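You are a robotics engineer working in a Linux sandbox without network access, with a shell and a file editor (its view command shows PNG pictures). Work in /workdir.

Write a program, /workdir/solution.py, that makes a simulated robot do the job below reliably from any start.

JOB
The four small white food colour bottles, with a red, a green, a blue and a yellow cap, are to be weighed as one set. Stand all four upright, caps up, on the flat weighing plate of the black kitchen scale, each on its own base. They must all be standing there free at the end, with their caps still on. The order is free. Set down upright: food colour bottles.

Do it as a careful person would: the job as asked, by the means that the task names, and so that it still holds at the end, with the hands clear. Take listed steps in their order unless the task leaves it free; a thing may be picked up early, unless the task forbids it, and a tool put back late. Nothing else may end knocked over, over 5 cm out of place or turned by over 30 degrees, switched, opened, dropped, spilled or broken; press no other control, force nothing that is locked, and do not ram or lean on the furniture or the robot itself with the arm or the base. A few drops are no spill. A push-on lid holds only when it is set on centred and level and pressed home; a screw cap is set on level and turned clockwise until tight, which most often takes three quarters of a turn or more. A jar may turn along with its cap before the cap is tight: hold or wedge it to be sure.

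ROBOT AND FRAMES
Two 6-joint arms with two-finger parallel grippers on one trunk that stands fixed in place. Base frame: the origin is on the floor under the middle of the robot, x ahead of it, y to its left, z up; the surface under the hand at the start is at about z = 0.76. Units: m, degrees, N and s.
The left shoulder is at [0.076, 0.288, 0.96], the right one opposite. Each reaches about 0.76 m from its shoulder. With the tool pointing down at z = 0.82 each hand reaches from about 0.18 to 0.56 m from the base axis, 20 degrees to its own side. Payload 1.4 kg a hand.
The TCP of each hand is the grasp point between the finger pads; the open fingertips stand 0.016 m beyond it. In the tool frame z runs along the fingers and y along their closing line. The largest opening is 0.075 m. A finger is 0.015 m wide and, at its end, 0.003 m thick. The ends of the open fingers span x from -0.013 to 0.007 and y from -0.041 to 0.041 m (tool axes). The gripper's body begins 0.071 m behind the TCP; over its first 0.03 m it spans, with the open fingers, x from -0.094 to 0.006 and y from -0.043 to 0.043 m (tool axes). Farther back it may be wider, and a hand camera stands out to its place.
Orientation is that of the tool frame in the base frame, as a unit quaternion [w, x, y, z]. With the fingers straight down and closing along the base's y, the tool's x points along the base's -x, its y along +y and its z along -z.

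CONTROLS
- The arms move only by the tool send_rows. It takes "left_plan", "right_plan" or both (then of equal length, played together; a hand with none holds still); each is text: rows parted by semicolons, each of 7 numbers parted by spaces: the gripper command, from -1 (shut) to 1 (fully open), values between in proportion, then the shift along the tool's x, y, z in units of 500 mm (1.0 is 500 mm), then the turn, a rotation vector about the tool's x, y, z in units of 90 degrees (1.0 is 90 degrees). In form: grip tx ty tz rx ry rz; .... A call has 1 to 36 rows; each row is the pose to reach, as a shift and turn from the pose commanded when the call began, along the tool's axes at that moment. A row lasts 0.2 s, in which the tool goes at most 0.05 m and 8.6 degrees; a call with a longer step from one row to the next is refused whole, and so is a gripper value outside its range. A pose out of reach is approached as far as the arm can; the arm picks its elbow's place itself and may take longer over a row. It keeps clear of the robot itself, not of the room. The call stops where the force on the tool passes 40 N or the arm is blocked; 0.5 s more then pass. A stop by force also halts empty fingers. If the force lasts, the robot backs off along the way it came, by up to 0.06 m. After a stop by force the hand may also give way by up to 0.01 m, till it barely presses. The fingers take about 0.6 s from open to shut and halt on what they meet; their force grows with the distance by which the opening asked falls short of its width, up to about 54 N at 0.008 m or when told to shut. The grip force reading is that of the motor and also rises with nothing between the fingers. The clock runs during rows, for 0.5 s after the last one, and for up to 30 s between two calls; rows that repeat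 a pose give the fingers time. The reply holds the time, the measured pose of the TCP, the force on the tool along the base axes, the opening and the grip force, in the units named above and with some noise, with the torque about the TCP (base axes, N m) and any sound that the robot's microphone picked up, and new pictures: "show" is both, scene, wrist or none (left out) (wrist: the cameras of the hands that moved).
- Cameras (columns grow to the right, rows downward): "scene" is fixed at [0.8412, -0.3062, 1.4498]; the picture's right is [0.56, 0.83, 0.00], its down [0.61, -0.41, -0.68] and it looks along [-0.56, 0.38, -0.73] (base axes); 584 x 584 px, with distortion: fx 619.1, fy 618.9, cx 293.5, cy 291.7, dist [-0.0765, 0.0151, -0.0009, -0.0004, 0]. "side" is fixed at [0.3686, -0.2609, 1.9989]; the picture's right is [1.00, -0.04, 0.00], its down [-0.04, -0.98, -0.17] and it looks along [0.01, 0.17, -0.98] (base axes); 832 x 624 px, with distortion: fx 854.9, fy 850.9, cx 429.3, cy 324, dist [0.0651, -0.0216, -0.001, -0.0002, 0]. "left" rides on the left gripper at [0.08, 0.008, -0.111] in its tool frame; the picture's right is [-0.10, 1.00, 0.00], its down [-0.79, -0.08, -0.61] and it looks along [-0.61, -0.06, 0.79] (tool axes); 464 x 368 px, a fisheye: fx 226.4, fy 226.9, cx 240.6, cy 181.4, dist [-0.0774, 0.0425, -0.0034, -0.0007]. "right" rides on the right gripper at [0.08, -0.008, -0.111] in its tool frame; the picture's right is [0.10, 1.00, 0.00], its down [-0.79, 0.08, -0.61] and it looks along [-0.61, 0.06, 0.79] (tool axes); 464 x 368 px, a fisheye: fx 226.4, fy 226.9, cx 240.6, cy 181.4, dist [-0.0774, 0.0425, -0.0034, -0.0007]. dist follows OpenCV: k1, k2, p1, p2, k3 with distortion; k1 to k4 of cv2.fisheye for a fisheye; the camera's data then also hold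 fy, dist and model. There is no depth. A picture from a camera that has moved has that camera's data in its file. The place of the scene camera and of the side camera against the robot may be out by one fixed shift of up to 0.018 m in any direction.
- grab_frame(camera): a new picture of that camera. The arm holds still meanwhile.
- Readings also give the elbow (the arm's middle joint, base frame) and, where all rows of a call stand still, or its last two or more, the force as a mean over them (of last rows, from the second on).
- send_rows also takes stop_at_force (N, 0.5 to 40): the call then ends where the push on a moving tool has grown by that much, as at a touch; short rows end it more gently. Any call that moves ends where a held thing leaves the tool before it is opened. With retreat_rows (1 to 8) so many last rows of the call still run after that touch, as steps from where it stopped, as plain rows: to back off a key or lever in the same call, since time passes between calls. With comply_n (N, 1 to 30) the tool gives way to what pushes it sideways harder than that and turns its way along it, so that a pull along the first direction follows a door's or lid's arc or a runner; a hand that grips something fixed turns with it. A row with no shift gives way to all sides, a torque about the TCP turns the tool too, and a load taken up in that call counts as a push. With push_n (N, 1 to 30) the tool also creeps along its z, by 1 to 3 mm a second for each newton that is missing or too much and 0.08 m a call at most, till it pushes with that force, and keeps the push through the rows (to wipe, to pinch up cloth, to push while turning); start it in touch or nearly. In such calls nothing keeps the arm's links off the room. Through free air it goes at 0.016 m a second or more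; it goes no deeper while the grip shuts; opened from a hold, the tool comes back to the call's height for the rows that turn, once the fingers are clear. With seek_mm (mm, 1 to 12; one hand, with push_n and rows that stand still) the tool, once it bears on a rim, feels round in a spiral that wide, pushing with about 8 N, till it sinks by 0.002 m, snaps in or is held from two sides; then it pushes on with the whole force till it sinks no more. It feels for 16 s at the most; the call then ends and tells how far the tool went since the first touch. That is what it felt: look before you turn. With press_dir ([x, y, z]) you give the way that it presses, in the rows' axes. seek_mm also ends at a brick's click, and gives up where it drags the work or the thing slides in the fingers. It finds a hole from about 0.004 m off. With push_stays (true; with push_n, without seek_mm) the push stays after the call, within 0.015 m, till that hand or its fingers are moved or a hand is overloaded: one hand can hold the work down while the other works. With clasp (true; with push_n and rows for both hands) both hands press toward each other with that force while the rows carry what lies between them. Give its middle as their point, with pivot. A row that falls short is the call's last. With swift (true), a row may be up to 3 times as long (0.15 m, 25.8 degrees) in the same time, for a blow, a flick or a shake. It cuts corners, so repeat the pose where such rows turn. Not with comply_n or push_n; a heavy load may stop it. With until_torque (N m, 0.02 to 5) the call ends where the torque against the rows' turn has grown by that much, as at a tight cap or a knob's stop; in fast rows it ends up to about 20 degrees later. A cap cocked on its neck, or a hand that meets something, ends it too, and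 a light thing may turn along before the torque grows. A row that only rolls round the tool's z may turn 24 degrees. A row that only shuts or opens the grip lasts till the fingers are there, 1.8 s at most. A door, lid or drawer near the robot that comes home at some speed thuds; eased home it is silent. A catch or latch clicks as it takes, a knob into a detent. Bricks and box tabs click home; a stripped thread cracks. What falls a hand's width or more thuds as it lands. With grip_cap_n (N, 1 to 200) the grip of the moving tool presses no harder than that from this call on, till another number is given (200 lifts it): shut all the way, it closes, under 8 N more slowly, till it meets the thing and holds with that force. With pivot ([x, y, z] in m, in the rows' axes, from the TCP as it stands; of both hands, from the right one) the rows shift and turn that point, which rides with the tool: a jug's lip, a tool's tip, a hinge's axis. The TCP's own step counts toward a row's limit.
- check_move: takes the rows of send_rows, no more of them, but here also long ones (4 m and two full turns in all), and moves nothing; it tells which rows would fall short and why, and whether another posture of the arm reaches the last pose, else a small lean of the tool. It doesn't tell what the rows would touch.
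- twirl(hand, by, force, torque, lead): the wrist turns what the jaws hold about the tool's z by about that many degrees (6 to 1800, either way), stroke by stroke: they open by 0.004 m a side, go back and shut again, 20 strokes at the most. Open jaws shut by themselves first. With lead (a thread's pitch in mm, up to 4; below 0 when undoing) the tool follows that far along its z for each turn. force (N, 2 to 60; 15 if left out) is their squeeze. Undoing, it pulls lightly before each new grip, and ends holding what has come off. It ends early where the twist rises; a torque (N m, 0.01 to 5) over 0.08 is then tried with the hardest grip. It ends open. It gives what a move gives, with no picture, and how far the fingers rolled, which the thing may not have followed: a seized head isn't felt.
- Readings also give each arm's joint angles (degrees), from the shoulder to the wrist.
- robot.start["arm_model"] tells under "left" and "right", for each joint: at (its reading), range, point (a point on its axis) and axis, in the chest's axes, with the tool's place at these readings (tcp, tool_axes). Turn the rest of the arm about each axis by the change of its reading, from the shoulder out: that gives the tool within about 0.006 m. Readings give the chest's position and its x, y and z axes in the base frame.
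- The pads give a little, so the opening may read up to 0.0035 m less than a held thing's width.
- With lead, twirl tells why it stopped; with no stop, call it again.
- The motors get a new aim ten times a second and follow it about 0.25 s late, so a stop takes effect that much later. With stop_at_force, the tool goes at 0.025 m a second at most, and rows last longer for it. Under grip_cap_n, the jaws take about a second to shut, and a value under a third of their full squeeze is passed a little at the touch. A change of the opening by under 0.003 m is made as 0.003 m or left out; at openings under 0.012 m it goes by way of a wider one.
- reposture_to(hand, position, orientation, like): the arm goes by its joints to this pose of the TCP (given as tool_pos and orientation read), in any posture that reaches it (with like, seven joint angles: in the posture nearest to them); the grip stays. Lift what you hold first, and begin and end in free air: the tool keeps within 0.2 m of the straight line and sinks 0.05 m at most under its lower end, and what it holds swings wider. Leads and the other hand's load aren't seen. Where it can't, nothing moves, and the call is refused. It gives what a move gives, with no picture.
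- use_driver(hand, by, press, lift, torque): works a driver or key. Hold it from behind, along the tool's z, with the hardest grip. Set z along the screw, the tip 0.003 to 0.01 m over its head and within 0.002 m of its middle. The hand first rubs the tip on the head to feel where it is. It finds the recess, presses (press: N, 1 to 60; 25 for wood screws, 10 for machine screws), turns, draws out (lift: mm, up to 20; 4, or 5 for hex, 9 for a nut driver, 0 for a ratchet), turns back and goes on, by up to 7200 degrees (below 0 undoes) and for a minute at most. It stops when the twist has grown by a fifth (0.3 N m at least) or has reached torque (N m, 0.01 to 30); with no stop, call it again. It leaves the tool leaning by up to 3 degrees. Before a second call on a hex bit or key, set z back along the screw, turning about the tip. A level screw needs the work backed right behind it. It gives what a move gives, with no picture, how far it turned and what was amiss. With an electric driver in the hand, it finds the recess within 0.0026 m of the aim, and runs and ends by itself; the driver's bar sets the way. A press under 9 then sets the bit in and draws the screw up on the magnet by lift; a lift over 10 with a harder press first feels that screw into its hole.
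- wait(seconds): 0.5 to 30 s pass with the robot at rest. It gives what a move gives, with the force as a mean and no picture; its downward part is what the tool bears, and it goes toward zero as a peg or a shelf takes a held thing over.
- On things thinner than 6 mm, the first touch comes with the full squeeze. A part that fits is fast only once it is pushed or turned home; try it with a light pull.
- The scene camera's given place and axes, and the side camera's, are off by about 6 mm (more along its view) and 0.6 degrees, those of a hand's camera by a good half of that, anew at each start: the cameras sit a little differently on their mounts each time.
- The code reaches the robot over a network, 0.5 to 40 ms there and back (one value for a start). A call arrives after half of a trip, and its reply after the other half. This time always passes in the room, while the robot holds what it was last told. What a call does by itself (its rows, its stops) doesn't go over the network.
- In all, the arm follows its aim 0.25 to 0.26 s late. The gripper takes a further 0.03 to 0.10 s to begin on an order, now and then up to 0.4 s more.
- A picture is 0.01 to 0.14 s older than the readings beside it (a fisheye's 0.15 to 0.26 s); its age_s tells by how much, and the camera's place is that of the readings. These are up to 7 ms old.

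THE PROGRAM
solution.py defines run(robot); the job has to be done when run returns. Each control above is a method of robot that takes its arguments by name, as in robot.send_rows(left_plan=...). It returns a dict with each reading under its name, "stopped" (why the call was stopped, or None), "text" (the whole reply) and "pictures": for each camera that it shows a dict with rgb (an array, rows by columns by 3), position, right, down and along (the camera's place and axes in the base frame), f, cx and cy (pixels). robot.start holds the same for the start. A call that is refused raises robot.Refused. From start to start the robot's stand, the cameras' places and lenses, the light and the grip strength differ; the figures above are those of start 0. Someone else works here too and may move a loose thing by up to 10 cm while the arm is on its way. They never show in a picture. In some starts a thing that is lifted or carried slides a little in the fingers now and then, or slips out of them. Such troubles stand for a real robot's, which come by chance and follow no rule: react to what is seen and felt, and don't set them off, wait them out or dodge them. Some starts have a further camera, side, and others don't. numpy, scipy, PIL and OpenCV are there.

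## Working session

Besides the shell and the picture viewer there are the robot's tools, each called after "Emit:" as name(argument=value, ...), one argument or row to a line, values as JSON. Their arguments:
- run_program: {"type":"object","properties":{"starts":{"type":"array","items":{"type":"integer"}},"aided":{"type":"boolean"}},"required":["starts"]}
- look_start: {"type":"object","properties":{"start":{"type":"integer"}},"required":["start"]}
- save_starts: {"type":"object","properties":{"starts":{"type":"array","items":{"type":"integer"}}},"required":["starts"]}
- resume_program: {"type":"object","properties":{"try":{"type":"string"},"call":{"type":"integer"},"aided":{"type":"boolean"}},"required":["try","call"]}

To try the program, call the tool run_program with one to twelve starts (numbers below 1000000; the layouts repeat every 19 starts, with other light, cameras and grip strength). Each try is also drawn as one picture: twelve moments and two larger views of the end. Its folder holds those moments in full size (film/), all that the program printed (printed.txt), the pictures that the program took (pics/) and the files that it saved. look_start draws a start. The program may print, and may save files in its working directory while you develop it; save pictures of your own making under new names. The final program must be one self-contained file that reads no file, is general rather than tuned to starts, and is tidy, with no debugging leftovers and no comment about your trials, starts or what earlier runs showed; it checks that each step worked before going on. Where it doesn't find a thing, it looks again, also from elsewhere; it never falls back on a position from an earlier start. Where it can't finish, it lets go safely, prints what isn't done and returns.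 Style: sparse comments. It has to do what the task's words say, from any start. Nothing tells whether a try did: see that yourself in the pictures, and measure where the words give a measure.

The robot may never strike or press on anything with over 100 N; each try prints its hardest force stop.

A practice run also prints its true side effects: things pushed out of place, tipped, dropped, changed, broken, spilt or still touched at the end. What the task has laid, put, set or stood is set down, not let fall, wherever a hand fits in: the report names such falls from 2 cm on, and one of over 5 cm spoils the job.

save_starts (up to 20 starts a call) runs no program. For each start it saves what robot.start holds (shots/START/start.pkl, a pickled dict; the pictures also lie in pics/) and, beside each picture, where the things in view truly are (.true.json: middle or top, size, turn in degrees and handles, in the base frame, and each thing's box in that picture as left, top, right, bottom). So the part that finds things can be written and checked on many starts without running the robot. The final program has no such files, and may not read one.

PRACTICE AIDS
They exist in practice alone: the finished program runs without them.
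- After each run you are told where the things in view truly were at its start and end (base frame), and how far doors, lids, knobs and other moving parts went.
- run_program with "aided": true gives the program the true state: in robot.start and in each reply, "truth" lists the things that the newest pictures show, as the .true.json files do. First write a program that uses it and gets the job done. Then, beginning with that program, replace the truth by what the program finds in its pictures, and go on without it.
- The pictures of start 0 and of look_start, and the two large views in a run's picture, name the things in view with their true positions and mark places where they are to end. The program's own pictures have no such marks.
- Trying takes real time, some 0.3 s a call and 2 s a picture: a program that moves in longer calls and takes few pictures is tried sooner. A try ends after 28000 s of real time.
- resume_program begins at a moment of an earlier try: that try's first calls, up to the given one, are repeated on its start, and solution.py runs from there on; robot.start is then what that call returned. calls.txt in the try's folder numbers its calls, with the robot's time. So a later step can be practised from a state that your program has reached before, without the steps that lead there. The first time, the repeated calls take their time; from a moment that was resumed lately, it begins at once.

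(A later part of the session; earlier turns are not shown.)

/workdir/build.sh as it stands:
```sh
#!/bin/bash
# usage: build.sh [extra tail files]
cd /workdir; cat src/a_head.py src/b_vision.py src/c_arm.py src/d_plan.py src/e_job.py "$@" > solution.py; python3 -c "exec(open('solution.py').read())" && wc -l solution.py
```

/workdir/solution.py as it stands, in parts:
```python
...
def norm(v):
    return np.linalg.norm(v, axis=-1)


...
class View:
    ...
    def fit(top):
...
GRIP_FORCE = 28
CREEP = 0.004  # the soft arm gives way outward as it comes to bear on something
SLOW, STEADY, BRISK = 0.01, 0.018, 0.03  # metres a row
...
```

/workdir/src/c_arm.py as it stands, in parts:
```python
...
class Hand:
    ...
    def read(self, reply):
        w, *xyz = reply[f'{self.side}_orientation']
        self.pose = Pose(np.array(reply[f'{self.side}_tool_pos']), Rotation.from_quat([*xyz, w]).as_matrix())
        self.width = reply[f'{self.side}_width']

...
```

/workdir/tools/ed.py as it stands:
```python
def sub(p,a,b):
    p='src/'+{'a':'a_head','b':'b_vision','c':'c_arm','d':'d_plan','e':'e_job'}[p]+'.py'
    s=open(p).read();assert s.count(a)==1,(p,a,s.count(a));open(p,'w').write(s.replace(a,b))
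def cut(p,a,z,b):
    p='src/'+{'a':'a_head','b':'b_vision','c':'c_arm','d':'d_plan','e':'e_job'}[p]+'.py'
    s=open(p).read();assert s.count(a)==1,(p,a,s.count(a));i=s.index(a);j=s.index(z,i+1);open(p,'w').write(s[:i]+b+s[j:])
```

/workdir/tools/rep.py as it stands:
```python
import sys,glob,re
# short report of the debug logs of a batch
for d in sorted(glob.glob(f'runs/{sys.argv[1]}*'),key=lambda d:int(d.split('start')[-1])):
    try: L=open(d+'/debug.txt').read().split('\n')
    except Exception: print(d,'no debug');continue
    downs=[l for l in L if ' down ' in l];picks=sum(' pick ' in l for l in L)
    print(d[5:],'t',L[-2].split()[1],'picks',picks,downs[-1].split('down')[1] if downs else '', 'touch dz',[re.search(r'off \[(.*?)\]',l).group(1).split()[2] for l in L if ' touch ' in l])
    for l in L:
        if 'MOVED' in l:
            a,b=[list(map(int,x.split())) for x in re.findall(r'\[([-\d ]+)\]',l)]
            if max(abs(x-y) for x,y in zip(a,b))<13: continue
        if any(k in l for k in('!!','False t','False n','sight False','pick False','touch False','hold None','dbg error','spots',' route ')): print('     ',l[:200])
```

Emit:
run_program(
  starts=[120,121,122,123,124,125,126,127,128,129,130,131],
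)

```text
start 120: the program ran to its end; ended at 160 s after 153 calls; force stops 0; side effects: none; picture: runs/021_start120/film.png
truly, at the start (base frame, m): red food colour bottle middle [0.36, 0.04, 0.801], turned -90.0 degrees; kitchen scale pan top [0.468, -0.16, 0.778], turned -90.0 degrees; green food colour bottle middle [0.49, 0.08, 0.801], turned -90.0 degrees; blue food colour bottle middle [0.63, 0.04, 0.801], turned -90.0 degrees; yellow food colour bottle middle [0.63, -0.07, 0.801], turned -90.0 degrees; lid middle [0.36, 0.04, 0.838], turned -90.0 degrees; kitchen scale tare button middle [0.364, -0.215, 0.779], slid to -0.0 (shut 0.0, open 0.002); lid middle [0.49, 0.08, 0.838], turned -90.0 degrees; kitchen scale middle [0.45, -0.16, 0.769], turned -90.0 degrees; lid middle [0.63, 0.04, 0.838], turned -90.0 degrees; lid middle [0.63, -0.07, 0.838], turned -90.0 degrees
truly, at the end (base frame, m): red food colour bottle middle [0.435, -0.126, 0.819], turned -99.0 degrees; kitchen scale pan top [0.468, -0.16, 0.778], turned -90.0 degrees; green food colour bottle middle [0.437, -0.192, 0.819], turned -88.0 degrees; blue food colour bottle middle [0.503, -0.198, 0.819], turned -96.0 degrees; yellow food colour bottle middle [0.51, -0.121, 0.819], turned -106.0 degrees; lid middle [0.437, -0.192, 0.856], turned -88.0 degrees; kitchen scale tare button middle [0.364, -0.215, 0.779], slid to -0.0 (shut 0.0, open 0.002); lid middle [0.435, -0.126, 0.856], turned -99.0 degrees; lid middle [0.503, -0.198, 0.856], turned -96.0 degrees; kitchen scale middle [0.45, -0.16, 0.769], turned -90.0 degrees; lid middle [0.51, -0.121, 0.856], turned -106.0 degrees
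truly, parts that move: kitchen scale tare button slides from 0 (shut) to 2 (open) mm: -0 at the start, -0 to -0 on the way, -0 at the end; dial turns from 0 (shut) to 355 (open) degrees: 0 at the start, 0 to 0 on the way, 0 at the end; white mixer planetary hub turns from 0 (shut) to 360 (open) degrees: -0 at the start, -0 to -0 on the way, -0 at the end
Done: all four bottles stand on the weighing plate.

start 121: the program ran to its end; ended at 154 s after 152 calls; force stops 0; side effects: none; picture: runs/021_start121/film.png
truly, at the start (base frame, m): red food colour bottle middle [0.26, -0.01, 0.801], turned -90.0 degrees; kitchen scale pan top [0.368, -0.21, 0.778], turned -90.0 degrees; green food colour bottle middle [0.39, 0.03, 0.801], turned -90.0 degrees; blue food colour bottle middle [0.53, -0.01, 0.801], turned -90.0 degrees; yellow food colour bottle middle [0.53, -0.12, 0.801], turned -90.0 degrees; lid middle [0.26, -0.01, 0.838], turned -90.0 degrees; lid middle [0.39, 0.03, 0.838], turned -90.0 degrees; kitchen scale middle [0.35, -0.21, 0.769], turned -90.0 degrees; kitchen scale tare button middle [0.264, -0.265, 0.779], slid to -0.0 (shut 0.0, open 0.002); lid middle [0.53, -0.12, 0.838], turned -90.0 degrees; lid middle [0.53, -0.01, 0.838], turned -90.0 degrees; sponge middle [0.61, -0.27, 0.776]; dial middle [0.699, -0.105, 0.808], turned to 0.0 degrees (shut 0.0, open 355.0)
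truly, at the end (base frame, m): red food colour bottle middle [0.337, -0.175, 0.819], turned -93.0 degrees; kitchen scale pan top [0.368, -0.21, 0.778], turned -90.0 degrees; green food colour bottle middle [0.328, -0.247, 0.819], turned -95.0 degrees; blue food colour bottle middle [0.412, -0.248, 0.819], turned -97.0 degrees; yellow food colour bottle middle [0.403, -0.177, 0.819], turned -105.0 degrees; lid middle [0.328, -0.247, 0.856], turned -95.0 degrees; lid middle [0.337, -0.175, 0.856], turned -93.0 degrees; kitchen scale tare button middle [0.264, -0.265, 0.779], slid to -0.0 (shut 0.0, open 0.002); lid middle [0.412, -0.248, 0.856], turned -97.0 degrees; lid middle [0.403, -0.177, 0.856], turned -105.0 degrees; kitchen scale middle [0.35, -0.21, 0.769], turned -90.0 degrees; clamshell lid middle [0.484, 0.625, 1.026], turned to 180.0 degrees (shut 0.0, open 180.0); paper gift bag middle [0.49, 0.631, 0.894]; piping template sheet middle [0.507, 0.634, 0.897], its own corners [[0.472, 0.717, 0.76], [0.539, 0.55, 0.76], [0.531, 0.547, 1.036], [0.464, 0.714, 1.036]], 15% lying open; sponge middle [0.61, -0.27, 0.776]
truly, parts that move: kitchen scale tare button slides from 0 (shut) to 2 (open) mm: -0 at the start, -0 to -0 on the way, -0 at the end; dial turns from 0 (shut) to 355 (open) degrees: 0 at the start, 0 to 0 on the way, 0 at the end; clamshell lid turns from 0 (shut) to 180 (open) degrees: 180 at the start, 180 to 180 on the way, 180 at the end; white mixer planetary hub turns from 0 (shut) to 360 (open) degrees: -0 at the start, -0 to -0 on the way, -0 at the end; white mixer whisk turns from 0 (shut) to 360 (open) degrees: 0 at the start, 0 to 0 on the way, 0 at the end
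Done: all four bottles stand on the weighing plate.

start 122: the program ran to its end; ended at 172 s after 153 calls; force stops 0; side effects: none; picture: runs/021_start122/film.png
truly, at the start (base frame, m): red food colour bottle middle [0.31, 0.04, 0.801], turned -90.0 degrees; kitchen scale pan top [0.418, -0.16, 0.778], turned -90.0 degrees; green food colour bottle middle [0.44, 0.08, 0.801], turned -90.0 degrees; blue food colour bottle middle [0.58, 0.04, 0.801], turned -90.0 degrees; yellow food colour bottle middle [0.58, -0.07, 0.801], turned -90.0 degrees; lid middle [0.31, 0.04, 0.838], turned -90.0 degrees; lid middle [0.44, 0.08, 0.838], turned -90.0 degrees; kitchen scale tare button middle [0.314, -0.215, 0.779], slid to -0.0 (shut 0.0, open 0.002); kitchen scale middle [0.4, -0.16, 0.769], turned -90.0 degrees; lid middle [0.58, 0.04, 0.838], turned -90.0 degrees; lid middle [0.58, -0.07, 0.838], turned -90.0 degrees; sponge middle [0.66, -0.22, 0.776]
truly, at the end (base frame, m): red food colour bottle middle [0.387, -0.127, 0.819], turned -88.0 degrees; kitchen scale pan top [0.418, -0.16, 0.778], turned -90.0 degrees; green food colour bottle middle [0.458, -0.129, 0.819], turned -66.0 degrees; blue food colour bottle middle [0.458, -0.191, 0.819], turned -96.0 degrees; yellow food colour bottle middle [0.391, -0.197, 0.819], turned -96.0 degrees; lid middle [0.391, -0.197, 0.856], turned -96.0 degrees; kitchen scale tare button middle [0.314, -0.215, 0.779], slid to -0.0 (shut 0.0, open 0.002); lid middle [0.387, -0.127, 0.856], turned -88.0 degrees; lid middle [0.458, -0.191, 0.856], turned -96.0 degrees; lid middle [0.458, -0.129, 0.856], turned -66.0 degrees; kitchen scale middle [0.4, -0.16, 0.769], turned -90.0 degrees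; clamshell lid middle [0.533, 0.675, 1.026], turned to 180.0 degrees (shut 0.0, open 180.0)
truly, parts that move: kitchen scale tare button slides from 0 (shut) to 2 (open) mm: -0 at the start, -0 to -0 on the way, -0 at the end; clamshell lid turns from 0 (shut) to 180 (open) degrees: 180 at the start, 180 to 180 on the way, 180 at the end; dial turns from 0 (shut) to 355 (open) degrees: 0 at the start, 0 to 0 on the way, 0 at the end; white mixer whisk turns from 0 (shut) to 360 (open) degrees: 0 at the start, 0 to 0 on the way, 0 at the end; white mixer planetary hub turns from 0 (shut) to 360 (open) degrees: -0 at the start, -0 to -0 on the way, -0 at the end
Done: all four bottles stand on the weighing plate.

start 123: the program ran to its end; ended at 157 s after 149 calls; force stops 0; side effects: none; picture: runs/021_start123/film.png
truly, at the start (base frame, m): red food colour bottle middle [0.36, 0.04, 0.801], turned -90.0 degrees; kitchen scale pan top [0.468, -0.16, 0.778], turned -90.0 degrees; green food colour bottle middle [0.49, 0.08, 0.801], turned -90.0 degrees; blue food colour bottle middle [0.63, 0.04, 0.801], turned -90.0 degrees; yellow food colour bottle middle [0.63, -0.07, 0.801], turned -90.0 degrees; lid middle [0.36, 0.04, 0.838], turned -90.0 degrees; lid middle [0.49, 0.08, 0.838], turned -90.0 degrees; kitchen scale tare button middle [0.364, -0.215, 0.779], slid to -0.0 (shut 0.0, open 0.002); kitchen scale middle [0.45, -0.16, 0.769], turned -90.0 degrees; lid middle [0.63, 0.04, 0.838], turned -90.0 degrees; lid middle [0.63, -0.07, 0.838], turned -90.0 degrees
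truly, at the end (base frame, m): red food colour bottle middle [0.436, -0.123, 0.819], turned -98.0 degrees; kitchen scale pan top [0.468, -0.16, 0.778], turned -90.0 degrees; green food colour bottle middle [0.432, -0.196, 0.819], turned -101.0 degrees; blue food colour bottle middle [0.513, -0.198, 0.819], turned -93.0 degrees; yellow food colour bottle middle [0.506, -0.119, 0.819], turned -105.0 degrees; lid middle [0.432, -0.196, 0.856], turned -101.0 degrees; kitchen scale tare button middle [0.364, -0.215, 0.779], slid to -0.0 (shut 0.0, open 0.002); lid middle [0.436, -0.123, 0.856], turned -98.0 degrees; lid middle [0.513, -0.198, 0.856], turned -93.0 degrees; kitchen scale middle [0.45, -0.16, 0.769], turned -90.0 degrees; lid middle [0.506, -0.119, 0.856], turned -105.0 degrees
truly, parts that move: kitchen scale tare button slides from 0 (shut) to 2 (open) mm: -0 at the start, -0 to -0 on the way, -0 at the end; dial turns from 0 (shut) to 355 (open) degrees: 0 at the start, 0 to 0 on the way, 0 at the end; white mixer planetary hub turns from 0 (shut) to 360 (open) degrees: -0 at the start, -0 to -0 on the way, -0 at the end
Done: all four bottles stand on the weighing plate.

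start 124: the program ran to its end; ended at 172 s after 155 calls; force stops 0; side effects: none; picture: runs/021_start124/film.png
truly, at the start (base frame, m): red food colour bottle middle [0.26, -0.01, 0.801], turned -90.0 degrees; kitchen scale pan top [0.368, -0.21, 0.778], turned -90.0 degrees; green food colour bottle middle [0.39, 0.03, 0.801], turned -90.0 degrees; blue food colour bottle middle [0.53, -0.01, 0.801], turned -90.0 degrees; yellow food colour bottle middle [0.53, -0.12, 0.801], turned -90.0 degrees; lid middle [0.26, -0.01, 0.838], turned -90.0 degrees; kitchen scale tare button middle [0.264, -0.265, 0.779], slid to -0.0 (shut 0.0, open 0.002); lid middle [0.39, 0.03, 0.838], turned -90.0 degrees; kitchen scale middle [0.35, -0.21, 0.769], turned -90.0 degrees; lid middle [0.53, -0.12, 0.838], turned -90.0 degrees; lid middle [0.53, -0.01, 0.838], turned -90.0 degrees; sponge middle [0.61, -0.27, 0.776]; dial middle [0.699, -0.105, 0.808], turned to 0.0 degrees (shut 0.0, open 355.0)
truly, at the end (base frame, m): red food colour bottle middle [0.333, -0.18, 0.819], turned -84.0 degrees; kitchen scale pan top [0.368, -0.21, 0.778], turned -90.0 degrees; green food colour bottle middle [0.33, -0.248, 0.819], turned -110.0 degrees; blue food colour bottle middle [0.408, -0.175, 0.819], turned -126.0 degrees; yellow food colour bottle middle [0.403, -0.25, 0.819], turned -87.0 degrees; lid middle [0.33, -0.248, 0.856], turned -110.0 degrees; lid middle [0.333, -0.18, 0.856], turned -84.0 degrees; lid middle [0.403, -0.25, 0.856], turned -87.0 degrees; kitchen scale tare button middle [0.264, -0.265, 0.779], slid to -0.0 (shut 0.0, open 0.002); lid middle [0.408, -0.175, 0.856], turned -126.0 degrees; kitchen scale middle [0.35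, -0.21, 0.769], turned -90.0 degrees; clamshell lid middle [0.484, 0.625, 1.026], turned to 180.0 degrees (shut 0.0, open 180.0); paper gift bag middle [0.49, 0.631, 0.894]; piping template sheet middle [0.507, 0.634, 0.897], its own corners [[0.472, 0.717, 0.76], [0.539, 0.55, 0.76], [0.531, 0.547, 1.036], [0.464, 0.714, 1.036]], 15% lying open; sponge middle [0.61, -0.27, 0.776]
truly, parts that move: kitchen scale tare button slides from 0 (shut) to 2 (open) mm: -0 at the start, -0 to -0 on the way, -0 at the end; dial turns from 0 (shut) to 355 (open) degrees: 0 at the start, 0 to 0 on the way, 0 at the end; clamshell lid turns from 0 (shut) to 180 (open) degrees: 180 at the start, 180 to 180 on the way, 180 at the end; white mixer planetary hub turns from 0 (shut) to 360 (open) degrees: -0 at the start, -0 to -0 on the way, -0 at the end
Done: all four bottles stand on the weighing plate.

start 125: the program ran to its end; ended at 160 s after 156 calls; force stops 0; side effects: none; picture: runs/021_start125/film.png
truly, at the start (base frame, m): red food colour bottle middle [0.31, 0.04, 0.801], turned -90.0 degrees; kitchen scale pan top [0.418, -0.16, 0.778], turned -90.0 degrees; green food colour bottle middle [0.44, 0.08, 0.801], turned -90.0 degrees; blue food colour bottle middle [0.58, 0.04, 0.801], turned -90.0 degrees; yellow food colour bottle middle [0.58, -0.07, 0.801], turned -90.0 degrees; lid middle [0.31, 0.04, 0.838], turned -90.0 degrees; lid middle [0.44, 0.08, 0.838], turned -90.0 degrees; kitchen scale tare button middle [0.314, -0.215, 0.779], slid to -0.0 (shut 0.0, open 0.002); kitchen scale middle [0.4, -0.16, 0.769], turned -90.0 degrees; lid middle [0.58, 0.04, 0.838], turned -90.0 degrees; lid middle [0.58, -0.07, 0.838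], turned -90.0 degrees; sponge middle [0.66, -0.22, 0.776]
truly, at the end (base frame, m): red food colour bottle middle [0.388, -0.12, 0.819], turned -71.0 degrees; kitchen scale pan top [0.418, -0.16, 0.778], turned -90.0 degrees; green food colour bottle middle [0.384, -0.194, 0.819], turned -87.0 degrees; blue food colour bottle middle [0.459, -0.123, 0.819], turned -131.0 degrees; yellow food colour bottle middle [0.455, -0.196, 0.819], turned -82.0 degrees; lid middle [0.384, -0.194, 0.856], turned -87.0 degrees; kitchen scale tare button middle [0.314, -0.215, 0.779], slid to -0.0 (shut 0.0, open 0.002); lid middle [0.455, -0.196, 0.856], turned -82.0 degrees; lid middle [0.388, -0.12, 0.856], turned -71.0 degrees; kitchen scale middle [0.4, -0.16, 0.769], turned -90.0 degrees; lid middle [0.459, -0.123, 0.856], turned -131.0 degrees; clamshell lid middle [0.534, 0.675, 1.026], turned to 180.0 degrees (shut 0.0, open 180.0)
truly, parts that move: kitchen scale tare button slides from 0 (shut) to 2 (open) mm: -0 at the start, -0 to -0 on the way, -0 at the end; clamshell lid turns from 0 (shut) to 180 (open) degrees: 180 at the start, 180 to 180 on the way, 180 at the end; dial turns from 0 (shut) to 355 (open) degrees: 0 at the start, 0 to 0 on the way, 0 at the end; white mixer planetary hub turns from 0 (shut) to 360 (open) degrees: -0 at the start, -0 to -0 on the way, -0 at the end; white mixer whisk turns from 0 (shut) to 360 (open) degrees: 0 at the start, 0 to 0 on the way, 0 at the end
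Done: all four bottles stand on the weighing plate.

start 126: the program ran to its end; ended at 159 s after 156 calls; force stops 0; side effects: none; picture: runs/021_start126/film.png
truly, at the start (base frame, m): red food colour bottle middle [0.26, -0.01, 0.801], turned -90.0 degrees; kitchen scale pan top [0.368, -0.21, 0.778], turned -90.0 degrees; green food colour bottle middle [0.39, 0.03, 0.801], turned -90.0 degrees; blue food colour bottle middle [0.53, -0.01, 0.801], turned -90.0 degrees; yellow food colour bottle middle [0.53, -0.12, 0.801], turned -90.0 degrees; lid middle [0.26, -0.01, 0.838], turned -90.0 degrees; lid middle [0.39, 0.03, 0.838], turned -90.0 degrees; kitchen scale tare button middle [0.264, -0.265, 0.779], slid to -0.0 (shut 0.0, open 0.002); kitchen scale middle [0.35, -0.21, 0.769], turned -90.0 degrees; lid middle [0.53, -0.01, 0.838], turned -90.0 degrees; lid middle [0.53, -0.12, 0.838], turned -90.0 degrees; sponge middle [0.61, -0.27, 0.776]
truly, at the end (base frame, m): red food colour bottle middle [0.335, -0.177, 0.819], turned -88.0 degrees; kitchen scale pan top [0.368, -0.21, 0.778], turned -90.0 degrees; green food colour bottle middle [0.333, -0.247, 0.819], turned -111.0 degrees; blue food colour bottle middle [0.409, -0.176, 0.819], turned -87.0 degrees; yellow food colour bottle middle [0.406, -0.246, 0.819], turned -85.0 degrees; lid middle [0.333, -0.247, 0.856], turned -111.0 degrees; lid middle [0.335, -0.177, 0.856], turned -88.0 degrees; lid middle [0.406, -0.246, 0.856], turned -85.0 degrees; kitchen scale tare button middle [0.264, -0.265, 0.779], slid to -0.0 (shut 0.0, open 0.002); lid middle [0.409, -0.176, 0.856], turned -87.0 degrees; kitchen scale middle [0.35, -0.21, 0.769], turned -90.0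 degrees; clamshell lid middle [0.484, 0.625, 1.026], turned to 180.0 degrees (shut 0.0, open 180.0); paper gift bag middle [0.49, 0.631, 0.894]; piping template sheet middle [0.507, 0.634, 0.897], its own corners [[0.472, 0.717, 0.76], [0.539, 0.55, 0.76], [0.531, 0.547, 1.036], [0.464, 0.714, 1.036]], 15% lying open; sponge middle [0.61, -0.27, 0.776]
truly, parts that move: kitchen scale tare button slides from 0 (shut) to 2 (open) mm: -0 at the start, -0 to -0 on the way, -0 at the end; clamshell lid turns from 0 (shut) to 180 (open) degrees: 180 at the start, 180 to 180 on the way, 180 at the end; dial turns from 0 (shut) to 355 (open) degrees: 0 at the start, 0 to 0 on the way, 0 at the end; white mixer whisk turns from 0 (shut) to 360 (open) degrees: 0 at the start, 0 to 0 on the way, 0 at the end
Done: all four bottles stand on the weighing plate.

start 127: the program ran to its end; ended at 159 s after 159 calls; force stops 0; side effects: none; picture: runs/021_start127/film.png
truly, at the start (base frame, m): red food colour bottle middle [0.31, 0.04, 0.801], turned -90.0 degrees; kitchen scale pan top [0.418, -0.16, 0.778], turned -90.0 degrees; green food colour bottle middle [0.44, 0.08, 0.801], turned -90.0 degrees; blue food colour bottle middle [0.58, 0.04, 0.801], turned -90.0 degrees; yellow food colour bottle middle [0.58, -0.07, 0.801], turned -90.0 degrees; lid middle [0.31, 0.04, 0.838], turned -90.0 degrees; lid middle [0.44, 0.08, 0.838], turned -90.0 degrees; kitchen scale tare button middle [0.314, -0.215, 0.779], slid to -0.0 (shut 0.0, open 0.002); kitchen scale middle [0.4, -0.16, 0.769], turned -90.0 degrees; lid middle [0.58, 0.04, 0.838], turned -90.0 degrees; lid middle [0.58, -0.07, 0.838], turned -90.0 degrees; sponge middle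 [0.66, -0.22, 0.776]
truly, at the end (base frame, m): red food colour bottle middle [0.385, -0.127, 0.819], turned -87.0 degrees; kitchen scale pan top [0.418, -0.16, 0.778], turned -90.0 degrees; green food colour bottle middle [0.386, -0.2, 0.819], turned -88.0 degrees; blue food colour bottle middle [0.463, -0.122, 0.819], turned -115.0 degrees; yellow food colour bottle middle [0.455, -0.197, 0.819], turned -83.0 degrees; lid middle [0.386, -0.2, 0.856], turned -88.0 degrees; kitchen scale tare button middle [0.314, -0.215, 0.779], slid to -0.0 (shut 0.0, open 0.002); lid middle [0.385, -0.127, 0.856], turned -87.0 degrees; lid middle [0.455, -0.197, 0.856], turned -83.0 degrees; kitchen scale middle [0.4, -0.16, 0.769], turned -90.0 degrees; lid middle [0.463, -0.122, 0.856], turned -115.0 degrees; clamshell lid middle [0.534, 0.675, 1.026], turned to 180.0 degrees (shut 0.0, open 180.0)
truly, parts that move: kitchen scale tare button slides from 0 (shut) to 2 (open) mm: -0 at the start, -0 to -0 on the way, -0 at the end; clamshell lid turns from 0 (shut) to 180 (open) degrees: 180 at the start, 180 to 180 on the way, 180 at the end; dial turns from 0 (shut) to 355 (open) degrees: 0 at the start, 0 to 0 on the way, 0 at the end; white mixer planetary hub turns from 0 (shut) to 360 (open) degrees: -0 at the start, -0 to -0 on the way, -0 at the end; white mixer whisk turns from 0 (shut) to 360 (open) degrees: 0 at the start, 0 to 0 on the way, 0 at the end
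Done: all four bottles stand on the weighing plate.

start 128: the program ran to its end; ended at 190 s after 158 calls; force stops 0; side effects: none; picture: runs/021_start128/film.png
truly, at the start (base frame, m): red food colour bottle middle [0.31, 0.04, 0.801], turned -90.0 degrees; kitchen scale pan top [0.418, -0.16, 0.778], turned -90.0 degrees; green food colour bottle middle [0.44, 0.08, 0.801], turned -90.0 degrees; blue food colour bottle middle [0.58, 0.04, 0.801], turned -90.0 degrees; yellow food colour bottle middle [0.58, -0.07, 0.801], turned -90.0 degrees; lid middle [0.31, 0.04, 0.838], turned -90.0 degrees; lid middle [0.44, 0.08, 0.838], turned -90.0 degrees; kitchen scale tare button middle [0.314, -0.215, 0.779], slid to -0.0 (shut 0.0, open 0.002); kitchen scale middle [0.4, -0.16, 0.769], turned -90.0 degrees; lid middle [0.58, 0.04, 0.838], turned -90.0 degrees; lid middle [0.58, -0.07, 0.838], turned -90.0 degrees; sponge middle [0.66, -0.22, 0.776]; dial middle [0.749, -0.055, 0.808], turned to 0.0 degrees (shut 0.0, open 355.0)
truly, at the end (base frame, m): red food colour bottle middle [0.383, -0.125, 0.819], turned -100.0 degrees; kitchen scale pan top [0.418, -0.16, 0.778], turned -90.0 degrees; green food colour bottle middle [0.382, -0.202, 0.819], turned -88.0 degrees; blue food colour bottle middle [0.455, -0.196, 0.819], turned -94.0 degrees; yellow food colour bottle middle [0.454, -0.123, 0.819], turned -104.0 degrees; lid middle [0.382, -0.202, 0.856], turned -88.0 degrees; kitchen scale tare button middle [0.314, -0.215, 0.779], slid to -0.0 (shut 0.0, open 0.002); lid middle [0.383, -0.125, 0.856], turned -100.0 degrees; lid middle [0.455, -0.196, 0.856], turned -94.0 degrees; lid middle [0.454, -0.123, 0.856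], turned -104.0 degrees; kitchen scale middle [0.4, -0.16, 0.769], turned -90.0 degrees; clamshell lid middle [0.533, 0.675, 1.026], turned to 180.0 degrees (shut 0.0, open 180.0)
truly, parts that move: kitchen scale tare button slides from 0 (shut) to 2 (open) mm: -0 at the start, -0 to -0 on the way, -0 at the end; dial turns from 0 (shut) to 355 (open) degrees: 0 at the start, 0 to 0 on the way, 0 at the end; clamshell lid turns from 0 (shut) to 180 (open) degrees: 180 at the start, 180 to 180 on the way, 180 at the end; white mixer planetary hub turns from 0 (shut) to 360 (open) degrees: -0 at the start, -0 to -0 on the way, -0 at the end; white mixer whisk turns from 0 (shut) to 360 (open) degrees: 0 at the start, 0 to 0 on the way, 0 at the end
Done: all four bottles stand on the weighing plate.

start 129: the program ran to its end; ended at 156 s after 158 calls; force stops 0; side effects: none; picture: runs/021_start129/film.png
truly, at the start (base frame, m): red food colour bottle middle [0.31, 0.04, 0.801], turned -90.0 degrees; kitchen scale pan top [0.418, -0.16, 0.778], turned -90.0 degrees; green food colour bottle middle [0.44, 0.08, 0.801], turned -90.0 degrees; blue food colour bottle middle [0.58, 0.04, 0.801], turned -90.0 degrees; yellow food colour bottle middle [0.58, -0.07, 0.801], turned -90.0 degrees; lid middle [0.31, 0.04, 0.838], turned -90.0 degrees; kitchen scale tare button middle [0.314, -0.215, 0.779], slid to -0.0 (shut 0.0, open 0.002); kitchen scale middle [0.4, -0.16, 0.769], turned -90.0 degrees; lid middle [0.44, 0.08, 0.838], turned -90.0 degrees; lid middle [0.58, -0.07, 0.838], turned -90.0 degrees; lid middle [0.58, 0.04, 0.838], turned -90.0 degrees; sponge middle [0.66, -0.22, 0.776]
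truly, at the end (base frame, m): red food colour bottle middle [0.38, -0.121, 0.819], turned -82.0 degrees; kitchen scale pan top [0.418, -0.16, 0.778], turned -90.0 degrees; green food colour bottle middle [0.382, -0.198, 0.819], turned -89.0 degrees; blue food colour bottle middle [0.465, -0.191, 0.819], turned -96.0 degrees; yellow food colour bottle middle [0.454, -0.125, 0.819], turned -101.0 degrees; lid middle [0.382, -0.198, 0.856], turned -89.0 degrees; kitchen scale tare button middle [0.314, -0.215, 0.779], slid to -0.0 (shut 0.0, open 0.002); lid middle [0.38, -0.121, 0.856], turned -82.0 degrees; lid middle [0.465, -0.191, 0.856], turned -96.0 degrees; lid middle [0.454, -0.125, 0.856], turned -101.0 degrees; kitchen scale middle [0.4, -0.16, 0.769], turned -90.0 degrees; clamshell lid middle [0.533, 0.675, 1.026], turned to 180.0 degrees (shut 0.0, open 180.0)
truly, parts that move: kitchen scale tare button slides from 0 (shut) to 2 (open) mm: -0 at the start, -0 to -0 on the way, -0 at the end; clamshell lid turns from 0 (shut) to 180 (open) degrees: 180 at the start, 180 to 180 on the way, 180 at the end; dial turns from 0 (shut) to 355 (open) degrees: 0 at the start, 0 to 0 on the way, 0 at the end; white mixer whisk turns from 0 (shut) to 360 (open) degrees: 0 at the start, 0 to 0 on the way, 0 at the end; white mixer planetary hub turns from 0 (shut) to 360 (open) degrees: -0 at the start, -0 to -0 on the way, -0 at the end
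Done: all four bottles stand on the weighing plate.

start 130: the program ran to its end; ended at 169 s after 155 calls; force stops 0; side effects: none; picture: runs/021_start130/film.png
truly, at the start (base frame, m): red food colour bottle middle [0.31, 0.04, 0.801], turned -90.0 degrees; kitchen scale pan top [0.418, -0.16, 0.778], turned -90.0 degrees; green food colour bottle middle [0.44, 0.08, 0.801], turned -90.0 degrees; blue food colour bottle middle [0.58, 0.04, 0.801], turned -90.0 degrees; yellow food colour bottle middle [0.58, -0.07, 0.801], turned -90.0 degrees; lid middle [0.31, 0.04, 0.838], turned -90.0 degrees; kitchen scale tare button middle [0.314, -0.215, 0.779], slid to -0.0 (shut 0.0, open 0.002); lid middle [0.44, 0.08, 0.838], turned -90.0 degrees; kitchen scale middle [0.4, -0.16, 0.769], turned -90.0 degrees; lid middle [0.58, -0.07, 0.838], turned -90.0 degrees; lid middle [0.58, 0.04, 0.838], turned -90.0 degrees; sponge middle [0.66, -0.22, 0.776]; dial middle [0.749, -0.055, 0.808], turned to 0.0 degrees (shut 0.0, open 355.0)
truly, at the end (base frame, m): red food colour bottle middle [0.395, -0.12, 0.819], turned -130.0 degrees; kitchen scale pan top [0.418, -0.16, 0.778], turned -90.0 degrees; green food colour bottle middle [0.455, -0.125, 0.819], turned -66.0 degrees; blue food colour bottle middle [0.458, -0.192, 0.819], turned -93.0 degrees; yellow food colour bottle middle [0.396, -0.196, 0.819], turned -96.0 degrees; lid middle [0.396, -0.196, 0.856], turned -96.0 degrees; kitchen scale tare button middle [0.314, -0.215, 0.779], slid to -0.0 (shut 0.0, open 0.002); lid middle [0.458, -0.192, 0.856], turned -93.0 degrees; lid middle [0.395, -0.12, 0.856], turned -130.0 degrees; lid middle [0.455, -0.125, 0.856],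 turned -66.0 degrees; kitchen scale middle [0.4, -0.16, 0.769], turned -90.0 degrees; clamshell lid middle [0.533, 0.675, 1.026], turned to 180.0 degrees (shut 0.0, open 180.0)
truly, parts that move: kitchen scale tare button slides from 0 (shut) to 2 (open) mm: -0 at the start, -0 to -0 on the way, -0 at the end; dial turns from 0 (shut) to 355 (open) degrees: 0 at the start, 0 to 0 on the way, 0 at the end; clamshell lid turns from 0 (shut) to 180 (open) degrees: 180 at the start, 180 to 180 on the way, 180 at the end; white mixer planetary hub turns from 0 (shut) to 360 (open) degrees: -0 at the start, -0 to -0 on the way, -0 at the end
Done: all four bottles stand on the weighing plate.

start 131: the program ran to its end; ended at 158 s after 150 calls; force stops 0; side effects: none; picture: runs/021_start131/film.png
truly, at the start (base frame, m): red food colour bottle middle [0.31, 0.04, 0.801], turned -90.0 degrees; kitchen scale pan top [0.418, -0.16, 0.778], turned -90.0 degrees; green food colour bottle middle [0.44, 0.08, 0.801], turned -90.0 degrees; blue food colour bottle middle [0.58, 0.04, 0.801], turned -90.0 degrees; yellow food colour bottle middle [0.58, -0.07, 0.801], turned -90.0 degrees; lid middle [0.31, 0.04, 0.838], turned -90.0 degrees; kitchen scale tare button middle [0.314, -0.215, 0.779], slid to -0.0 (shut 0.0, open 0.002); kitchen scale middle [0.4, -0.16, 0.769], turned -90.0 degrees; lid middle [0.44, 0.08, 0.838], turned -90.0 degrees; lid middle [0.58, -0.07, 0.838], turned -90.0 degrees; lid middle [0.58, 0.04, 0.838], turned -90.0 degrees; sponge middle [0.66, -0.22, 0.776]; dial middle [0.749, -0.055, 0.808], turned to 0.0 degrees (shut 0.0, open 355.0); kitchen timer middle [0.749, -0.055, 0.777], turned -90.0 degrees
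truly, at the end (base frame, m): red food colour bottle middle [0.387, -0.126, 0.819], turned -85.0 degrees; kitchen scale pan top [0.418, -0.16, 0.778], turned -90.0 degrees; green food colour bottle middle [0.386, -0.199, 0.819], turned -87.0 degrees; blue food colour bottle middle [0.459, -0.124, 0.819], turned -129.0 degrees; yellow food colour bottle middle [0.458, -0.194, 0.819], turned -84.0 degrees; lid middle [0.386, -0.199, 0.856], turned -87.0 degrees; kitchen scale tare button middle [0.314, -0.215, 0.779], slid to -0.0 (shut 0.0, open 0.002); lid middle [0.387, -0.126, 0.856], turned -85.0 degrees; lid middle [0.458, -0.194, 0.856], turned -84.0 degrees; kitchen scale middle [0.4, -0.16, 0.769], turned -90.0 degrees; lid middle [0.459, -0.124, 0.856], turned -129.0 degrees; clamshell lid middle [0.534, 0.675, 1.026], turned to 180.0 degrees (shut 0.0, open 180.0)
truly, parts that move: kitchen scale tare button slides from 0 (shut) to 2 (open) mm: -0 at the start, -0 to -0 on the way, -0 at the end; dial turns from 0 (shut) to 355 (open) degrees: 0 at the start, 0 to 0 on the way, 0 at the end; clamshell lid turns from 0 (shut) to 180 (open) degrees: 180 at the start, 180 to 180 on the way, 180 at the end; white mixer planetary hub turns from 0 (shut) to 360 (open) degrees: -0 at the start, -0 to -0 on the way, -0 at the end
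Done: all four bottles stand on the weighing plate.
```

```bash
cd /workdir; python3 tools/rep.py 021 | grep -v ' route ' | cut -c1-190; python3 - <<'EOF'
import glob,re,numpy as np
m=[];s=[];al=[]
for f in glob.glob('runs/021*/debug.txt'):
    L=open(f).read().split('\n')
    last=[l for l in L if 'stock' in l][-1];m+=[int(x) for x in re.findall(r'm(-?\d+)',last)]
    s+=[float(l.split(' s')[-1]) for l in L if ' sight True' in l]
print('final margins',np.percentile(m,[0,5,50,100]),'sight scores',np.percentile(s,[0,5,50]))
EOF
```

```text
021_start120 t 160.1 picks 4  touch dz ['-3', '-2', '-3', '-3']
021_start121 t 154.1 picks 4  touch dz ['-2', '-1', '-2', '-2']
021_start122 t 172.4 picks 4  touch dz ['-1', '-1', '-2', '-1']
      100 112.0   !! NOALIGN
021_start123 t 157.2 picks 4  touch dz ['-1', '-1', '-2', '-2']
021_start124 t 172.4 picks 4  touch dz ['0', '-1', '-1', '-1']
021_start125 t 160.2 picks 4  touch dz ['0', '-4', '-3', '-2']
021_start126 t 157.3 picks 4  touch dz ['-1', '-2', '-1', '-2']
021_start127 t 159.1 picks 4  touch dz ['-2', '-3', '-6', '-4']
021_start128 t 189.8 picks 4  touch dz ['-3', '-1', '-3', '-3']
021_start129 t 155.7 picks 4  touch dz ['-6', '-1', '-7', '-4']
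021_start130 t 168.9 picks 4  touch dz ['-3', '-1', '-2', '-2']
      102 109.5   !! NOALIGN
021_start131 t 158.2 picks 4  touch dz ['-2', '-2', '-3', '-2']
final margins [ 8. 10. 17. 23.] sight scores [0.65   0.7575 0.91  ]
```

```bash
cd /workdir && python3 - <<'EOF'
import glob,re,collections
S=collections.defaultdict(list);allS=set()
for f in sorted(glob.glob('runs/0*/debug.txt')):
    run=f[5:-10];n=int(run.split('start')[1])
    if run[:3]<'008': continue
    allS.add(n);t=open(f).read()
    a,b,c=t.count('left the tool'),len(re.findall(r'firm False t',t)),len(re.findall(r'firm False none',t))
    if a or b or c: S[n].append((run[:3],'out',a,'slid',b,'gone',c,'lying' if re.search(r'plan .*\]L',t) and 'PRELUDE' not in t else ''))
print(len(allS),'starts;',len(S),'with slips')
for n in sorted(S): print(n,[' '.join(map(str,x)) for x in S[n]])
EOF
```

```text
55 starts; 20 with slips
1 ['008 out 0 slid 1 gone 0 ', '018 out 0 slid 4 gone 0 ']
3 ['008 out 0 slid 1 gone 0 ']
5 ['013 out 0 slid 1 gone 0 ', '018 out 0 slid 2 gone 0 ']
8 ['013 out 1 slid 0 gone 1 ', '020 out 3 slid 1 gone 2 lying']
9 ['020 out 0 slid 1 gone 0 ']
12 ['009 out 0 slid 1 gone 0 ', '013 out 0 slid 1 gone 0 ']
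13 ['009 out 1 slid 0 gone 0 ']
14 ['009 out 0 slid 2 gone 0 ']
15 ['009 out 0 slid 1 gone 0 ']
21 ['009 out 0 slid 4 gone 0 ']
23 ['011 out 0 slid 1 gone 0 ']
24 ['011 out 0 slid 1 gone 0 ']
25 ['011 out 0 slid 1 gone 0 ']
26 ['011 out 0 slid 2 gone 0 ']
27 ['011 out 0 slid 2 gone 0 ']
29 ['011 out 1 slid 1 gone 1 lying']
30 ['011 out 0 slid 1 gone 0 ']
31 ['011 out 0 slid 1 gone 0 ']
114 ['017 out 0 slid 2 gone 0 ']
117 ['017 out 1 slid 0 gone 1 lying', '018 out 0 slid 1 gone 0 ']
```

```bash
cd /workdir && python3 - <<'EOF'
import glob,re,numpy as np
for f in sorted(glob.glob('runs/021*/debug.txt')):
    out=[];first=None
    for l in open(f):
        m=re.search(r'fit(\[(.*?)\]|None)',l)
        if not m: continue
        v=None if m.group(2) is None else np.array(m.group(2).split(),int)
        if ' pick ' in l: first=v;out.append(0 if v is not None else None)
        elif v is None: out[-1]='lost'
        elif first is not None and out[-1]!='lost': out[-1]=max(out[-1],int(np.linalg.norm((v-first)[[0,2]])))
    print(f[5:-10],out)
EOF
python3 - <<'EOF'
import os;os.chdir('/workdir')
exec(open('tools/ed.py').read())
sub('c','CREEP = 0.004','CREEP = 0.006')
EOF
./build.sh && cp solution.py clean_v2.py && grep -n '#' solution.py | cut -c1-150
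```

```text
021_start120 [0, 0, 0, 0]
021_start121 [0, 0, 0, 1]
021_start122 [0, 1, 'lost', 0]
021_start123 [0, 0, 0, 1]
021_start124 [1, 1, 'lost', 1]
021_start125 [1, 1, 1, 1]
021_start126 [0, 0, 1, 0]
021_start127 [1, 1, 1, 0]
021_start128 [0, 0, 1, 0]
021_start129 [1, 0, 0, 0]
021_start130 [0, 0, 'lost', 0]
021_start131 [0, 0, 1, 0]
1453 solution.py
14:ACROSS = np.array([0.0, 1.0, 0.0])  # the fingers' closing line, in the tool's axes
21:# The scale's own x axis runs from its display to its far end.
137:# ---------------------------------------------------------------- seeing
299:    # From the foot end only the cap's side shows and the body covers the shoulder, so the band has to be plain.
323:    # Other things pass for a lying bottle more easily, and so does a bottle that an arm partly covers.
422:    # Wipe out the lettering, and let the step up to the table outweigh reflections in the glass.
430:            # Where the rim faces the camera, the dark side wall lies under it.
497:# ---------------------------------------------------------------- the arms' shape and reach
572:GRIPPER_SPHERES = len(hand_spheres(0.0)) - 8  # all but those of the camera and its stalk
628:CREEP = 0.006  # the soft arm gives way outward as it comes to bear on something
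629:SLOW, STEADY, BRISK = 0.01, 0.018, 0.03  # metres a row
642:        self.offset = np.zeros(3)  # where the readings put a thing, less where the map has it
643:        self.camera_shift = np.zeros(3)  # in the tool's axes
691:            # The joints stick at the outset, so an early stall counts only if it lasts.
703:# ---------------------------------------------------------------- planning
705:BLOCKED = 100.0  # the cost of a collision or of a pose out of reach
706:BAR_FRONT, BAR_TOP = 0.15, 0.835  # the robot's own crossbar
708:CARRY_Z = TABLE_Z + 0.045  # the height of a carried bottle's lowest point
730:        # Keep the fingertips off the surface that the bottle lies on.
774:    goals: object  # a function that lists (cost, place) from the map as it then is
798:        self.vacated = []  # (colour, former place): kept clear until the next close look
983:# ---------------------------------------------------------------- the job
986:AWKWARD = 12.0  # a transfer of this cost waits until there is no other
987:EMPTY, FULL_GRIP = 0.008, (0.026, 0.038)  # finger openings: on nothing, and on a bottle's body
1025:        self.shifts = {}  # what brings a fixed camera into the main hand's frame
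1032:        self.searches, self.clearings, self.returns = 3, 3, 2  # how often each remedy may still be used
1034:    # ------------------------------------------------------------ looking
1189:    # ------------------------------------------------------------ moving
1214:    # ------------------------------------------------------------ picking up
1234:            # The bottle is midway between the fingers, so any sideways offset in the picture is the camera's.
1257:    # ------------------------------------------------------------ carrying and setting down
1351:    # ------------------------------------------------------------ deciding
```

```bash
cd /workdir && wc -l solution.py && cmp solution.py clean_v2.py && python3 -c "import ast;ast.parse(open('solution.py').read());print('ok')" && grep -n "open(\|pickle\|imwrite\|truth\|DEBUG" solution.py | head
```

```text
1453 solution.py
ok
```

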